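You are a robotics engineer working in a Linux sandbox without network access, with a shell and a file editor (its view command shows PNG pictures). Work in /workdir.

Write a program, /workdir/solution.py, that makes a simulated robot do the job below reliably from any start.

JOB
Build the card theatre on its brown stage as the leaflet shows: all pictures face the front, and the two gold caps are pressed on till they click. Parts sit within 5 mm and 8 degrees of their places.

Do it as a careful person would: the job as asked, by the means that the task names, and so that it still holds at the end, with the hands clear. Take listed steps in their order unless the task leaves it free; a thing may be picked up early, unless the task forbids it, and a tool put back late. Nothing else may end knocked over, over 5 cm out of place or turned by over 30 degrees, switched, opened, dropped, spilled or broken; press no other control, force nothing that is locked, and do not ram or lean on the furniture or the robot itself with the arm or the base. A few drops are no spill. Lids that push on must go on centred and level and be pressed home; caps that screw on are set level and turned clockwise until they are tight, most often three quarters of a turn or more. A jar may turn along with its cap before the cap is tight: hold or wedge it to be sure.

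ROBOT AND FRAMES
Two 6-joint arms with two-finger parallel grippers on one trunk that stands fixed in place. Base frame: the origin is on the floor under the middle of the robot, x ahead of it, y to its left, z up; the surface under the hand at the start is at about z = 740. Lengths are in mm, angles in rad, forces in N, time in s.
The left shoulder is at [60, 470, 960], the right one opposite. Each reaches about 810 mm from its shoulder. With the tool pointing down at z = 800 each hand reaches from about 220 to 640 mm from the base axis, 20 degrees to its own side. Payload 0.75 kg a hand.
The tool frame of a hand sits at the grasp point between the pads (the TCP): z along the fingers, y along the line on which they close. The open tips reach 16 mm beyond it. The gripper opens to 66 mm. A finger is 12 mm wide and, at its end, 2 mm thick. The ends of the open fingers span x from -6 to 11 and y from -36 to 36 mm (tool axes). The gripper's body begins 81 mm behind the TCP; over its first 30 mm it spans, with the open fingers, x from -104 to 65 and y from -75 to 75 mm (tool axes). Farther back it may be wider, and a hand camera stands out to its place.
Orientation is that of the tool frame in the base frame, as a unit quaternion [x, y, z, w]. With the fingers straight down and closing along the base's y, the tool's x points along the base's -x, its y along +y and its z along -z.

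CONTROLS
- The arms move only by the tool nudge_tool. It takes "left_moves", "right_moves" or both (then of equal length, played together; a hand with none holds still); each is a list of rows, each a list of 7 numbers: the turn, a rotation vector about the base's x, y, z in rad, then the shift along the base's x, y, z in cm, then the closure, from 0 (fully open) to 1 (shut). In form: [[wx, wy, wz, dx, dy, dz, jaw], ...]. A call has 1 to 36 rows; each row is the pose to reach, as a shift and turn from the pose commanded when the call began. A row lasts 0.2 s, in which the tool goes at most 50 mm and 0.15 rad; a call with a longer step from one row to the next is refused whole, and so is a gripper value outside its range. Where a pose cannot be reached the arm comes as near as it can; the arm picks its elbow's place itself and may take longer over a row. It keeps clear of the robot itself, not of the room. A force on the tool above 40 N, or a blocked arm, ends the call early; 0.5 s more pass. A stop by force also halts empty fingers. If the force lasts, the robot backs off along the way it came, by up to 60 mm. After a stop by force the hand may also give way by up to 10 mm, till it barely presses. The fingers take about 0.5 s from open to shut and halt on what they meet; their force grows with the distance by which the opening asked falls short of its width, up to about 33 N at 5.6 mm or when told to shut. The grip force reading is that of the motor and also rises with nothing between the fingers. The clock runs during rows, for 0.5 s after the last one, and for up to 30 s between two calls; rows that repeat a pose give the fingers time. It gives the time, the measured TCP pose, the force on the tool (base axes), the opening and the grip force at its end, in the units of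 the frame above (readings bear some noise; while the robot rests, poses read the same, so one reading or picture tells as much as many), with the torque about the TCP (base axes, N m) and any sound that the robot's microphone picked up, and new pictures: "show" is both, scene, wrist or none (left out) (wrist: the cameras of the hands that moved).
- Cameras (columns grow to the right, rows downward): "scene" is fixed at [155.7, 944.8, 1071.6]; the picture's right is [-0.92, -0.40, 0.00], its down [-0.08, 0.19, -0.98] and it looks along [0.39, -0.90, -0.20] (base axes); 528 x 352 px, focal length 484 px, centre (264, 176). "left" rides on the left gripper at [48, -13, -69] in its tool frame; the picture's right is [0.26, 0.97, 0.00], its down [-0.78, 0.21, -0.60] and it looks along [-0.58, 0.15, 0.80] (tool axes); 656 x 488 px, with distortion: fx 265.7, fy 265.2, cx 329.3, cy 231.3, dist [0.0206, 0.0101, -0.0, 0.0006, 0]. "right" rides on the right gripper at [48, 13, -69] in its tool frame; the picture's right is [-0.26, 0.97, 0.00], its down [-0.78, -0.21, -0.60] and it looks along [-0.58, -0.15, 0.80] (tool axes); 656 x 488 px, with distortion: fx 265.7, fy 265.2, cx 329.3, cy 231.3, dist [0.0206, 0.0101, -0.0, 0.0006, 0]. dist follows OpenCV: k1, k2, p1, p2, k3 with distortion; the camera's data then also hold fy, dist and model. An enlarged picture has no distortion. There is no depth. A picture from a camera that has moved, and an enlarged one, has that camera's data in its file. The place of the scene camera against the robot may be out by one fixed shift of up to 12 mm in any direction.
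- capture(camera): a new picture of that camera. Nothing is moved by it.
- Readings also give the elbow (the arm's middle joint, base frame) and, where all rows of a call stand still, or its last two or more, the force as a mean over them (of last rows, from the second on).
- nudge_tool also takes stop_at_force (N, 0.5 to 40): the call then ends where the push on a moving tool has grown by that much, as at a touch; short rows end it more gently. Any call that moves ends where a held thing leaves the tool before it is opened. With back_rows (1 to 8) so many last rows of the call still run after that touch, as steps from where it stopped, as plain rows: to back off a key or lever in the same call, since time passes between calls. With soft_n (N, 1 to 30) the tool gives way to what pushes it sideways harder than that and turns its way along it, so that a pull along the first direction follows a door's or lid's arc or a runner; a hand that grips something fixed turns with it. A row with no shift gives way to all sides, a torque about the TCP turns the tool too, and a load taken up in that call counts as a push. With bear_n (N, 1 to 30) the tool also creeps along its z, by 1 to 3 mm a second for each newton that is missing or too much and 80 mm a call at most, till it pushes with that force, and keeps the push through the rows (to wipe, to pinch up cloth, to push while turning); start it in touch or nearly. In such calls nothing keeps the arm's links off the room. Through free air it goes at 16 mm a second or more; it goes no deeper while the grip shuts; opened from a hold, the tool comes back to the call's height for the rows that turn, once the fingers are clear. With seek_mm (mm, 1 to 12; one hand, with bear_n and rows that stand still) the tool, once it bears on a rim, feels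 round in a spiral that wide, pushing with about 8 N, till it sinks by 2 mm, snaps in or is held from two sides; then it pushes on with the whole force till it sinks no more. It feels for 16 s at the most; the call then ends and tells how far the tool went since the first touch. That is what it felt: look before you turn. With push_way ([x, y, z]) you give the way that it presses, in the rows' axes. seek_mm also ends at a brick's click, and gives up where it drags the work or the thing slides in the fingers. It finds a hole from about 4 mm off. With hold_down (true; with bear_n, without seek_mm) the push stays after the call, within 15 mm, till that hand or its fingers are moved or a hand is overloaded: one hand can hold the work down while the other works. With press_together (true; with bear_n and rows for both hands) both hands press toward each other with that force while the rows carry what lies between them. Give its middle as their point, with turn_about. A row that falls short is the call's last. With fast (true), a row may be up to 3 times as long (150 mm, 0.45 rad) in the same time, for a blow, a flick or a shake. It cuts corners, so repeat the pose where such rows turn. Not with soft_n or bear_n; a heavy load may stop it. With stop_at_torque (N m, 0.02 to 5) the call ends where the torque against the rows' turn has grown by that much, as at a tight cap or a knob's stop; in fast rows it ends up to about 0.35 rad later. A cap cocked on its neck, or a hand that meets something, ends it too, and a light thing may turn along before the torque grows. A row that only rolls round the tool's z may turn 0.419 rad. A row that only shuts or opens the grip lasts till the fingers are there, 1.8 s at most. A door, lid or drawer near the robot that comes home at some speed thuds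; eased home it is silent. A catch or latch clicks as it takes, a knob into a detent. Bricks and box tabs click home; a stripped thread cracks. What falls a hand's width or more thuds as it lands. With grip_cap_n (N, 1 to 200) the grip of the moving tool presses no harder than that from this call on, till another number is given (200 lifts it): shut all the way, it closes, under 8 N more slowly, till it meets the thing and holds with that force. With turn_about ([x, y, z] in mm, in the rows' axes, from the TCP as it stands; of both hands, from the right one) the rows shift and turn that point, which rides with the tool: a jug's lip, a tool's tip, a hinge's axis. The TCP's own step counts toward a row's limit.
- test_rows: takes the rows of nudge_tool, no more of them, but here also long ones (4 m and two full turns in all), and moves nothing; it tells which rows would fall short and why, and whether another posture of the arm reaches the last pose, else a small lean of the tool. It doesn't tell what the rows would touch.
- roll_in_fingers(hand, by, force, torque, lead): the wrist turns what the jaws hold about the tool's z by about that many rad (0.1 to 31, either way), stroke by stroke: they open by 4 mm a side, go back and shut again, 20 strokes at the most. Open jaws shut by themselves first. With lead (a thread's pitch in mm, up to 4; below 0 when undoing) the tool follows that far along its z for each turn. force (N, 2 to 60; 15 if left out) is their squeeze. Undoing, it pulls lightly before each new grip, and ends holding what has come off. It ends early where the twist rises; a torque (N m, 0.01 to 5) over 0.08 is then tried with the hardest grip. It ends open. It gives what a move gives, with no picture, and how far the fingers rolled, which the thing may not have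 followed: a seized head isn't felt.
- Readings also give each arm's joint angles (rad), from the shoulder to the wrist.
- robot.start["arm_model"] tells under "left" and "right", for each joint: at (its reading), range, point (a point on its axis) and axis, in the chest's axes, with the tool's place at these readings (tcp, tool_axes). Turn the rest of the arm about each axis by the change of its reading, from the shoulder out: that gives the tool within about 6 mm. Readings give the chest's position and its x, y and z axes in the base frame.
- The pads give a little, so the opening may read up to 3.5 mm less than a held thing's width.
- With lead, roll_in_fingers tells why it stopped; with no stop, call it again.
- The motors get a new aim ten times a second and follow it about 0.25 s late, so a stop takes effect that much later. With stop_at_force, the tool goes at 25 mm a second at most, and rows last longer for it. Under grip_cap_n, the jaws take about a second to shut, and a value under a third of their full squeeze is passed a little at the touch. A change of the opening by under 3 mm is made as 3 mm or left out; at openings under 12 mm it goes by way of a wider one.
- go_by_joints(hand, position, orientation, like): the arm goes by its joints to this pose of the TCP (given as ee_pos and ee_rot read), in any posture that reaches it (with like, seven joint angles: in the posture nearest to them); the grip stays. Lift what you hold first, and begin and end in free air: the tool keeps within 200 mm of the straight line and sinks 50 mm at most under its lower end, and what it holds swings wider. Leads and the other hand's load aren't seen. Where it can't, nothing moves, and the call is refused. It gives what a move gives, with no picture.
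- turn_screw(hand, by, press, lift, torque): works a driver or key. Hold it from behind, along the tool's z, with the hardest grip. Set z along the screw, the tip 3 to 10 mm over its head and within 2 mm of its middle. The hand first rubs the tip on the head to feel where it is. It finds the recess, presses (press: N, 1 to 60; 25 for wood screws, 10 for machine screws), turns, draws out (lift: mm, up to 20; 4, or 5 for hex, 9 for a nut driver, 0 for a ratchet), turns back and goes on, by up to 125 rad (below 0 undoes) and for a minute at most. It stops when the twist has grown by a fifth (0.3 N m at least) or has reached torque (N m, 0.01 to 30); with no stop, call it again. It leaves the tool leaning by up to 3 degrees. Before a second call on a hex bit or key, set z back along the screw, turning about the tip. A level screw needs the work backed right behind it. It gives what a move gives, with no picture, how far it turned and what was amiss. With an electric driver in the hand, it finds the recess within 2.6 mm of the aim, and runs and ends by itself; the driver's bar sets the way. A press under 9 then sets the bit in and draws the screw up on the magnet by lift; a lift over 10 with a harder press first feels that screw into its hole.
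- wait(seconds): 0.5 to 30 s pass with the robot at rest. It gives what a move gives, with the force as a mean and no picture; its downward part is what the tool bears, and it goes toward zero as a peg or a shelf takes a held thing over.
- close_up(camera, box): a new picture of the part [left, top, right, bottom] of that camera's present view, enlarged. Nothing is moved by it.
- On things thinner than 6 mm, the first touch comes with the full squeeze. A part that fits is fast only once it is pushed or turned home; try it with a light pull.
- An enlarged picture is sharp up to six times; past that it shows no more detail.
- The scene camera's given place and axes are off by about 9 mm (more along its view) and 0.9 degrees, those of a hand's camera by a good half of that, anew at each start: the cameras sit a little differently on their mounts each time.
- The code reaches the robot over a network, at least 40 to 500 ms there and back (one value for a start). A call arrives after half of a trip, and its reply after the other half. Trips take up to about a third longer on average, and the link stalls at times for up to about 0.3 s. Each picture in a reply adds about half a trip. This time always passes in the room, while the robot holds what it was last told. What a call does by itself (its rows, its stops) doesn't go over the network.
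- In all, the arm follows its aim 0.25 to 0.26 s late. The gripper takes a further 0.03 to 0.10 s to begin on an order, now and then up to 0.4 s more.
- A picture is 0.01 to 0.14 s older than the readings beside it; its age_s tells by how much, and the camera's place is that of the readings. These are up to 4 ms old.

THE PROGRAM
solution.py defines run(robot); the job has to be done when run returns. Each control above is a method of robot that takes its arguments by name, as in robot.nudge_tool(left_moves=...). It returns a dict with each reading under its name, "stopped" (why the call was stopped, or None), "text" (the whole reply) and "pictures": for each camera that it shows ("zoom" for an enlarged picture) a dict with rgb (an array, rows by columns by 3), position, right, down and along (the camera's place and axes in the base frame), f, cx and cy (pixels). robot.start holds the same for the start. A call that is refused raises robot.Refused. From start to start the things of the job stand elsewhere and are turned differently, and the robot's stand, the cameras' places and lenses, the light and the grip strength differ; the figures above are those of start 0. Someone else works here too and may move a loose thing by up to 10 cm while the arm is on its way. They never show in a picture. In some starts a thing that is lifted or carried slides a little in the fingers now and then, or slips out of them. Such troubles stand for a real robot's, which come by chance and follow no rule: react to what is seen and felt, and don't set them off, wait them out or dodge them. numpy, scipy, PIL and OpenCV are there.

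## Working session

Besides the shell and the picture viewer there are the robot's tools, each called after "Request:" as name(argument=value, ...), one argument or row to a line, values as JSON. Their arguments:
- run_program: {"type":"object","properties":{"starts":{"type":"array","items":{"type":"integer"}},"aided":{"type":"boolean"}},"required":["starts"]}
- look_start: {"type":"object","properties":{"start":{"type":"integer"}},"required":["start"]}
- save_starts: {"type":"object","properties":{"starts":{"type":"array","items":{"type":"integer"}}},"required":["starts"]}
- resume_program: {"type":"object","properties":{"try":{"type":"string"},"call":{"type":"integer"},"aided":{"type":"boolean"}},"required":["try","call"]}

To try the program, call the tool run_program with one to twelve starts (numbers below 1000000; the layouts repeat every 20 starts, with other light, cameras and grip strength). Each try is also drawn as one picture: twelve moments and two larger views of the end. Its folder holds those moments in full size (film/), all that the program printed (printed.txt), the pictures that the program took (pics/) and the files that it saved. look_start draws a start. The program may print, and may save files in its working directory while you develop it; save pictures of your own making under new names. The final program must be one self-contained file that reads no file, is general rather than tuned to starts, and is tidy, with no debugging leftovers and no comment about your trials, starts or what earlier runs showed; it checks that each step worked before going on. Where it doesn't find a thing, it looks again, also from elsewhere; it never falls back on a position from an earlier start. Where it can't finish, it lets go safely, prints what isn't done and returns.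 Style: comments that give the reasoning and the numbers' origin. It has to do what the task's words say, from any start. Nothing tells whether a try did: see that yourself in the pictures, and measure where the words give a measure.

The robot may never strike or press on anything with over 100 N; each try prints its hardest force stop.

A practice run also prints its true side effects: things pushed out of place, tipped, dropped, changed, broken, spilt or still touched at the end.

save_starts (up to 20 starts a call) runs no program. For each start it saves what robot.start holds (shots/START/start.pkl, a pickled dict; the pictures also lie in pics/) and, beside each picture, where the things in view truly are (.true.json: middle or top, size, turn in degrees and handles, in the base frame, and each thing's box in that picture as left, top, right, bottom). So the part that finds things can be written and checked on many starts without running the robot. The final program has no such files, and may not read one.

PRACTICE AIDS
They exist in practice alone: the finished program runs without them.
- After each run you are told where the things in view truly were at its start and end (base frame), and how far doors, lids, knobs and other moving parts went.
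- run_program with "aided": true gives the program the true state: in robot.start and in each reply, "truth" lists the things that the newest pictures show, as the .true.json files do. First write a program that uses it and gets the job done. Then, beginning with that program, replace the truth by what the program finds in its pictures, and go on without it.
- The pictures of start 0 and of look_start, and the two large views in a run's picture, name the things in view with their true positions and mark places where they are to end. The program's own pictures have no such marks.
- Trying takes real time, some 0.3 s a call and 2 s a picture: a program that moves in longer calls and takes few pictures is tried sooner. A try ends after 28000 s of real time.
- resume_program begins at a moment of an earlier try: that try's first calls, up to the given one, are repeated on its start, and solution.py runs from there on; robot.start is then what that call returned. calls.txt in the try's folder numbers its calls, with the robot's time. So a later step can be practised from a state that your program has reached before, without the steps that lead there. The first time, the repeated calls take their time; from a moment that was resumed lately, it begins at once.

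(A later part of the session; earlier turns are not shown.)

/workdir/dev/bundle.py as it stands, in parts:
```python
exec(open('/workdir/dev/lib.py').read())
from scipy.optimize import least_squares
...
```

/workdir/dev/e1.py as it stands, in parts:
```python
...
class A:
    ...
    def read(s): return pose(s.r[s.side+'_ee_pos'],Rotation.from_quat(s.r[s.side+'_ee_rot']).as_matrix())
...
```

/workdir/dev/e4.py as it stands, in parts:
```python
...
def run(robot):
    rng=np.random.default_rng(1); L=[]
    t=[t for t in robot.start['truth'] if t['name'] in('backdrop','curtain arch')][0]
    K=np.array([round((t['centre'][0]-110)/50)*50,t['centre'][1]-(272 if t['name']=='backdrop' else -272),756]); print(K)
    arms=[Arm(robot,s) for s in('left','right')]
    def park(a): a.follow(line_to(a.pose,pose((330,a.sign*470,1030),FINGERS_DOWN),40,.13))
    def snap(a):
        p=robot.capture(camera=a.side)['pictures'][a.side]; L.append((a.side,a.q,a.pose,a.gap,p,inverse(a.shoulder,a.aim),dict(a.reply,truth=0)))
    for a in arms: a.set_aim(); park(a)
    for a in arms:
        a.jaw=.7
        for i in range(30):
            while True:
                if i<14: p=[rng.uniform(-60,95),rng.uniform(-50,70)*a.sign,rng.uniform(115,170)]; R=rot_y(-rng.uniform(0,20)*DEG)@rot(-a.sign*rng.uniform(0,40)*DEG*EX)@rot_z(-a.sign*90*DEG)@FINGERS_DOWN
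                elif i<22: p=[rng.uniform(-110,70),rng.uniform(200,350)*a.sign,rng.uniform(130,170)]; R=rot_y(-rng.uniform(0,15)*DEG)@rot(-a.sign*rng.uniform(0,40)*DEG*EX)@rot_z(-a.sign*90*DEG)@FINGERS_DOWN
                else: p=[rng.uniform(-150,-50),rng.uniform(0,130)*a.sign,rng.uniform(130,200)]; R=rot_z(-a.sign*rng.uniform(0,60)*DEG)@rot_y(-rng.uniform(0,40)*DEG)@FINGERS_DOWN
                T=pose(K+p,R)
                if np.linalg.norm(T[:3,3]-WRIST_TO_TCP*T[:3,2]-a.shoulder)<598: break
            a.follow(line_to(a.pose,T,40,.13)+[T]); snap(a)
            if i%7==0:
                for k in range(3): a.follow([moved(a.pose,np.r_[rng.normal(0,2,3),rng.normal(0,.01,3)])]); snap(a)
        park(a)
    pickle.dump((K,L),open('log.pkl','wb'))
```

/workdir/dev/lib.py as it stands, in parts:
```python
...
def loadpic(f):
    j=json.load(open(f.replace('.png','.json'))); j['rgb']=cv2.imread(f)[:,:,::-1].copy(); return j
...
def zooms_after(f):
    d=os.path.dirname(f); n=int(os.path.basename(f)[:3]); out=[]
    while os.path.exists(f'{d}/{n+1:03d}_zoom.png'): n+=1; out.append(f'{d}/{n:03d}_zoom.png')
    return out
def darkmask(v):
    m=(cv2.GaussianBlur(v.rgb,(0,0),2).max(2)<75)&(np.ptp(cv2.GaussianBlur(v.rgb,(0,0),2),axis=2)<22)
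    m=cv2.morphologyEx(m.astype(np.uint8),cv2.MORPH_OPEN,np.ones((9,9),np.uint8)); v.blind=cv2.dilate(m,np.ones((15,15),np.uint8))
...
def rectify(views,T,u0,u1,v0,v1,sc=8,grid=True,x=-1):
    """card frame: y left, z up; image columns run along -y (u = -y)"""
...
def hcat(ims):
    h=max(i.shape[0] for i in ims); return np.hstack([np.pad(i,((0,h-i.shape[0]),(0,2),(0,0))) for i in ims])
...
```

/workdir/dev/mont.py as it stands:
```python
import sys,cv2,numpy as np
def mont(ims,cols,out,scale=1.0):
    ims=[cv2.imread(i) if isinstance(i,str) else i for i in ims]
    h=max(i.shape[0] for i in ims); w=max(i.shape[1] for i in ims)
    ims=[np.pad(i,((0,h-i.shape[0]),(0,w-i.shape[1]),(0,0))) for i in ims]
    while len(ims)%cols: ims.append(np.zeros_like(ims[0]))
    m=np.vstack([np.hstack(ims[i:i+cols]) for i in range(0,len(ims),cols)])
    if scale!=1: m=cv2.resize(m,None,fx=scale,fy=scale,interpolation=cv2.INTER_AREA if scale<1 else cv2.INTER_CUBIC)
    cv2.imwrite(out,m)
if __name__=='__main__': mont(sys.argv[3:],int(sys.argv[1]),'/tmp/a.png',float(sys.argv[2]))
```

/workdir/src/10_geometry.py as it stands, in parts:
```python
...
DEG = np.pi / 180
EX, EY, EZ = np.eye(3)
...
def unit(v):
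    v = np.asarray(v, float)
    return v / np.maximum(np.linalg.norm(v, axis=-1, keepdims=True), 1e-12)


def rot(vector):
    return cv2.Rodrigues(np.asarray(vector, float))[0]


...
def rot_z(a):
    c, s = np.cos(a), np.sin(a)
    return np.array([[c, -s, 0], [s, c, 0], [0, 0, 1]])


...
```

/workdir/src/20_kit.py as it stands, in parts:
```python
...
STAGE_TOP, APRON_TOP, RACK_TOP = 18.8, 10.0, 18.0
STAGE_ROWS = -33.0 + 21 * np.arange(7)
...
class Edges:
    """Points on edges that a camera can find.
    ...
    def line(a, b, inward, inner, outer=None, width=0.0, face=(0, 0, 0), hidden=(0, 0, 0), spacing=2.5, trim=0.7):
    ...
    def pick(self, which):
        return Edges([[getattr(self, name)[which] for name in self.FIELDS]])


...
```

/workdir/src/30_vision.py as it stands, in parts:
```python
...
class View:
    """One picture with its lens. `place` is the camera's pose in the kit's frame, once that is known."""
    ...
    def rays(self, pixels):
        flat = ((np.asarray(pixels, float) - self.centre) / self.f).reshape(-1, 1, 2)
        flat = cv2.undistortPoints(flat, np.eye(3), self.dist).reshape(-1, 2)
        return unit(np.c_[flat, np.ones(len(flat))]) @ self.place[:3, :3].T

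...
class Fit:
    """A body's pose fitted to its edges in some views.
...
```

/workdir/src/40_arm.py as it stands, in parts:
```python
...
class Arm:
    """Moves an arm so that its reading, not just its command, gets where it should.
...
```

```bash
cd /workdir
cat > src/25_parts.py <<'E'

# ----------------------------------------------------------------------------------------------
# The parts. A card's frame has the origin in the middle of its lower edge and the kit's axes when
# the card stands upright with its picture to the front. Outlines are (to the right, up) in mm.
# ----------------------------------------------------------------------------------------------

def oval(u, v, half_width, half_height=None, corners=16, phase=0.0):
    a = 2 * np.pi * (np.arange(corners) + phase) / corners
    return np.c_[u + half_width * np.cos(a), v + (half_height or half_width) * np.sin(a)]


def mirrored(*right_half, u=0.0):
    """The outline whose right half is given from the bottom up."""
    half = np.array(right_half, float)
    return np.r_[half, (half * [-1, 1])[half[:, 0] > 0][::-1]] + [u, 0]


def notch(u, top):
    """A V-mouthed notch in a top edge, from right to left."""
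    return [(u + 4.5, top), (u + 1.5, top - 3), (u + 1.5, top - NOTCH_DEPTH), (u - 1.5, top - NOTCH_DEPTH),
            (u - 1.5, top - 3), (u - 4.5, top)]


class Part:
    """pose: where it was last seen, in the kit's frame; goal: its place; entry: how far it sinks into that."""
    pose = None
    built = False

    def __init__(self, name, goal, entry):
        self.name, self.goal, self.entry = name, goal, entry

    def standing(self):
        """The part's pose while it is not in a hand."""
        return self.pose


class Card(Part):
    """A 2 mm card, given as coloured polygons (counter-clockwise) that are painted in their order."""
    PIXELS_PER_MM = 4

    def __init__(self, name, goal, entry, shapes):
        super().__init__(name, goal, entry)
        shapes = [(colour, np.asarray(outline, float)) for colour, outline in shapes]
        corners = np.concatenate([outline for _, outline in shapes])
        self.low, self.high = corners.min(0) - 30, corners.max(0) + 30
        self.middle = np.array([0, 0, corners[:, 1].max() / 2])
        self.foot = np.abs(corners[corners[:, 1] < 8, 0]).max()
        layers = np.zeros(self._cell(self.high)[::-1] + 1, np.uint8)
        for i, (_, outline) in enumerate(shapes):
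            cv2.fillPoly(layers, [self._cell(outline).astype(np.int32)], i + 1)
        self.field = (ndimage.distance_transform_edt(layers == 0) - ndimage.distance_transform_edt(layers))
        self.field /= self.PIXELS_PER_MM
        colours = np.array([[np.nan] * 3] + [colour for colour, _ in shapes])
        lines = []
        for colour, outline in shapes:
            outline = np.c_[-np.ones(len(outline)), -outline[:, 0], outline[:, 1]]
            for a, b in zip(outline, np.roll(outline, -1, 0)):
                lines.append(Edges.line(a, b, unit(np.cross(b - a, EX)), colour, spacing=1.5))
        edges = Edges(lines)
        inner, edges.outer = (colours[self._look_up(layers, edges.point + s * edges.inward)] for s in (0.55, -0.55))
        self.front = edges.pick((inner == edges.inner).all(1) & (inner != edges.outer).any(1))
        self.rim = self.front.pick(np.isnan(self.front.outer[:, 0]))
        self.points = self.rim.point[np.unique(self.rim.point // 6, axis=0, return_index=True)[1]] * [0, 1, 1]
        self.radius = np.linalg.norm(self.points - self.middle, axis=1).max()

    def _cell(self, flat):
        return np.round((np.clip(flat, self.low, self.high) - self.low) * self.PIXELS_PER_MM).astype(int)

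    def _look_up(self, table, points):
        cell = self._cell(points[..., 1:] * [-1, 1])
        return table[cell[..., 1], cell[..., 0]]

    def outside(self, points):
        """How far outside the outline points lie, seen from the front; below 0 inside."""
        flat = points[..., 1:] * [-1, 1]
        return self._look_up(self.field, points) + np.linalg.norm(flat - np.clip(flat, self.low, self.high), axis=-1)

    def distance(self, points):
        return np.hypot(np.maximum(self.outside(points), 0), np.maximum(np.abs(points[..., 0]) - 1, 0))

    def hides(self, eye, points):
        hidden = np.zeros(len(points), bool)
        for x in (-2, 0, 2):
            share = (x - points[:, 0]) / (eye[0] - points[:, 0] + 1e-9)
            hidden |= (share > 0) & (share < 1) & (self.outside(points + share[:, None] * (eye - points)) < 1.5)
        return hidden

    def edges(self, eye):
        return self.front.pick(unit(eye - self.front.point)[:, 0] < -0.04)


class Cap(Part):
    """A domed cap; its frame has the origin in the middle of its open end."""
    GOLD = (190, 140, 40)
    # Radius and height along its side.
    PROFILE = np.array([(9, 0), (9, 4), (9, 8), (9, 11), (7.6, 14.5), (5, 17), (0, 18)], float)
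    middle, radius, foot = np.array([0, 0, 9.0]), 13.0, 4.0
    points = np.r_[np.c_[oval(0, 0, 9), np.zeros(16)], [(0, 0, 18)]]

    def distance(self, points):
        return np.hypot(np.maximum(np.hypot(points[..., 0], points[..., 1]) - 9, 0),
                        np.maximum(np.abs(points[..., 2] - 9) - 9, 0))

    def hides(self, eye, points):
        way = unit(eye - points)
        along = np.maximum(((self.middle - points) * way).sum(1), 0)
        return np.linalg.norm(points + along[:, None] * way - self.middle, axis=1) < self.radius

    def edges(self, eye):
        """Its outline as seen from the eye: the convex hull of rings round it."""
        rings = np.concatenate([np.c_[oval(0, 0, r, corners=48), np.full(48, z)] for r, z in self.PROFILE])
        sight = unit(self.middle - eye)
        across = np.linalg.svd(sight[None])[2][1:]
        flat = (rings - eye) @ across.T / ((rings - eye) @ sight)[:, None]
        hull = rings[cv2.convexHull(1000 * flat.astype(np.float32), returnPoints=False).ravel()]
        lines = []
        for a, b in zip(hull, np.roll(hull, -1, 0)):
            inward = np.cross(b - a, unit(a - eye))
            if np.linalg.norm(inward) > 0.3:
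                lines.append(Edges.line(a, b, unit(inward) * np.sign(inward @ (self.middle - a)), self.GOLD,
                                        spacing=1.0, trim=0))
        return Edges(lines)


SLOT_DEPTH, NOTCH_DEPTH, WALL_HEIGHT, RAIL_HEIGHT, EAR_HEIGHT, RAIL_Y = 14.0, 8.0, 135.0, 27.0, 24.0, 80.0


def waves(colour, count, top):
    middles = 20 * np.arange(count)[::-1] - 10 * (count - 1)
    crest = ((10, -6), (6, -1.5), (0, 0), (-6, -1.5))
    outline = [(-10 * count, 0), (10 * count, 0)] + [(u + du, top + dv) for u in middles for du, dv in crest]
    foam = [mirrored((0, top - 5), (4, top - 5.6), (7.7, top - 8), (7.7, top - 6.3), (4, top - 3.7), (0, top - 3), u=u)
            for u in middles]
    return [(colour, outline + [(-10 * count, top - 6)])] + [((225, 235, 230), f) for f in foam]


def duck():
    yellow = (240, 180, 10)
    return [(yellow, [(-10, 0), (10, 0), (10, 29.3), (15.8, 34.6), (15.8, 41), (13.2, 43.8), (15.7, 44.7), (19.1, 49),
                      (19.1, 54.5), (15.7, 59), (10.6, 60.6), (5.6, 59), (2.4, 54.5), (2.4, 48.3), (0, 48.7),
                      (-10, 46.8), (-13.6, 43.7), (-22, 50), (-16, 38), (-16, 34.6), (-10, 29.3)]),
            ((245, 120, 35), [(19.1, 48.5), (26.5, 49.8), (19.1, 54)]), ((205, 140, 20), oval(-2, 38, 9, 5))]


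def frog():
    green = (70, 135, 50)
    return ([(green, mirrored((8, 0), (8, 28.4), (14.2, 34.5), (14.2, 42), (9, 47.5), (0, 50.2))),
             ((175, 200, 120), oval(0, 34, 7, 5))]
            + [(colour, oval(u, 50.2, r, corners=n, phase=0.5)) for u in (-7, 7)
               for colour, r, n in ((green, 5, 8), ((215, 215, 200), 3.6, 16), ((35, 32, 25), 1.8, 12))])


def boat():
    return [((210, 208, 192), mirrored((14, 0), (14, 49.5), (0, 74))),
            ((190, 50, 40), mirrored((14, 36), (24, 49.5)))]


def reeds():
    stalks = ((-11, 68.7), (0, 60.7), (11, 53))
    return ([((75, 140, 55), [(-17, 0), (17, 0), (17, 50), (15, 59), (11, 63.5), (7, 59), (5.5, 50), (4, 67), (0, 71.3),
                              (-4, 67), (-5.5, 53), (-7, 75), (-11, 79.3), (-15, 75), (-17, 52)])]
            + [((50, 80, 35), mirrored((0.7, 4), (0.7, v), u=u)) for u, v in stalks]
            + [((125, 80, 45), oval(u, v, 3, 8)) for u, v in stalks])


def tree(crown, dots):
    return ([((135, 85, 48), mirrored((11, 0), (11, 60))), (crown, oval(0, 74, 22, corners=12, phase=0.5)),
             (crown, mirrored((0, 51), (6, 51.8), (11, 53.8), (11, 60)))]
            + [(dots, oval(u, v, 2.9)) for u, v in oval(0, 74, 13, corners=6, phase=0.287)])


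def backdrop():
    top = [(100, WALL_HEIGHT)] + notch(RAIL_Y, WALL_HEIGHT)
    return [((185, 220, 238), mirrored((100, 40), *top)),
            ((120, 185, 70), [(-100, 42), (100, 42), (100, 58), (60, 63), (12, 53), (-40, 68), (-100, 57)]),
            ((60, 135, 190), mirrored((80, 0), (80, 15), (100, 15), (100, 42)))]


def arch():
    return ([((225, 55, 45), mirrored((0, 98), (45, 98), (65, 75), (65, 0), (95, 0), (95, 15), (100, 15),
                                      (100, WALL_HEIGHT), *notch(RAIL_Y, WALL_HEIGHT))),
             ((250, 200, 70), mirrored((100, 106), (100, 109)))]
            + [((250, 200, 70), oval(u, 119, 3)) for u in range(-60, 61, 15)])


def rail():
    return [((135, 85, 48), mirrored((78, 0), (78, RAIL_HEIGHT), *notch(21, RAIL_HEIGHT)))]


def bunting(colour, flags):
    return ([(colour, mirrored((75, 0), (75, EAR_HEIGHT), (90, EAR_HEIGHT), (90, 38)))]
            + [(flags, mirrored((0, 4), (7, 22), u=u)) for u in range(-63, 64, 18)])


def leaflet():
    """The parts in the order of the leaflet's steps, with their places."""
    floor = STAGE_TOP - SLOT_DEPTH
    rails = floor + WALL_HEIGHT - NOTCH_DEPTH

    def slotted(name, row, y, shapes):
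        return Card(name, pose((STAGE_ROWS[row], y, floor)), SLOT_DEPTH, shapes)

    def hung(name, row, shapes):
        return Card(name, pose((STAGE_ROWS[row], 0, rails + RAIL_HEIGHT - NOTCH_DEPTH - EAR_HEIGHT)), NOTCH_DEPTH, shapes)

    def roof(name, s):
        return Card(name, pose((STAGE_ROWS[3], s * RAIL_Y, rails), rot_z(s * 90 * DEG)), NOTCH_DEPTH, rail())

    return [Cap("right cap", pose((PEG[0], -PEG[1], APRON_TOP)), PEG[2] - APRON_TOP),
            Cap("left cap", pose((PEG[0], PEG[1], APRON_TOP)), PEG[2] - APRON_TOP),
            slotted("blue waves", 1, 0, waves((50, 110, 190), 5, 30)),
            slotted("teal waves", 4, 0, waves((50, 160, 140), 4, 38)),
            slotted("boat", 5, -8, boat()), slotted("frog", 2, -30, frog()), slotted("duck", 2, 22, duck()),
            slotted("left reeds", 3, 58, reeds()), slotted("right reeds", 3, -58, reeds()),
            slotted("autumn tree", 5, -58, tree((245, 125, 40), (220, 55, 45))),
            slotted("blossom tree", 5, 50, tree((245, 160, 185), (250, 250, 245))),
            slotted("backdrop", 6, 0, backdrop()), slotted("arch", 0, 0, arch()),
            roof("right rail", -1), roof("left rail", 1),
            hung("purple bunting", 4, bunting((140, 80, 155), (235, 170, 30))),
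            hung("cream bunting", 2, bunting((235, 220, 165), (205, 50, 40)))]
E
sed -i 's/^PEGS = .*/PEG = (-60.0, 35.0, 18.0)/' src/20_kit.py
cat > /tmp/t.py <<'E'
exec(open('/workdir/dev/lib.py').read())
t=time.time(); parts={p.name:p for p in leaflet()}; print(time.time()-t,{n:len(p.edges(np.array([-200,0,100.])).point) for n,p in parts.items()})
P=pickle.load(open('dev/poses11.pkl','rb')); ims=[]
for f,name,y in(('047_left','backdrop',272),('104_right','arch',-272)):
    f='runs/011_start6/pics/'+f+'.png'; vs=[View(loadpic(g)) for g in [f]+zooms_after(f)]
    for v in vs: darkmask(v)
    px={'backdrop':[(258,507),(688,486),(694,734),(274,762)],'arch':[(1243,878),(1630,869),(1632,1093),(1252,1110)]}[name]
    px=np.array(px,float)-([0,400] if name=='backdrop' else [984,800]); px=(np.array([983,399])-px+.5)/1.5-.5
    r=vs[0].rays(px); ok,rv,tv=cv2.solvePnP(np.array([(-1,100,135),(-1,-100,135),(-1,-100,15),(-1,100,15.)]),r[:,:2]/r[:,2:],np.eye(3),None)
    c=parts[name]; E=c.rim.pick((abs(c.rim.point[:,1])>99.9)|(c.rim.point[:,2]>134.9)|(abs(c.rim.point[:,2]-15)<.01))
    fit=Fit([(v,np.eye(4),E) for v in vs],pose(tv.ravel(),rot(rv)),np.diag([1,1,1,1e4,1e4,1e4]),(3,2)); print(fit.share)
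    ims.append(rectify(vs,fit.pose,-105,105,8,140,4.7))
cv2.imwrite('/tmp/a.png',hcat(ims))
E
rm /tmp/a.png; python3 /tmp/t.py
```

```text
0.5450599193572998 {'right cap': 82, 'left cap': 82, 'blue waves': 225, 'teal waves': 196, 'boat': 165, 'frog': 155, 'duck': 125, 'left reeds': 388, 'right reeds': 388, 'autumn tree': 251, 'blossom tree': 251, 'backdrop': 825, 'arch': 949, 'right rail': 240, 'left rail': 240, 'purple bunting': 522, 'cream bunting': 522}
0.9486081370449678
0.8301075268817204
```

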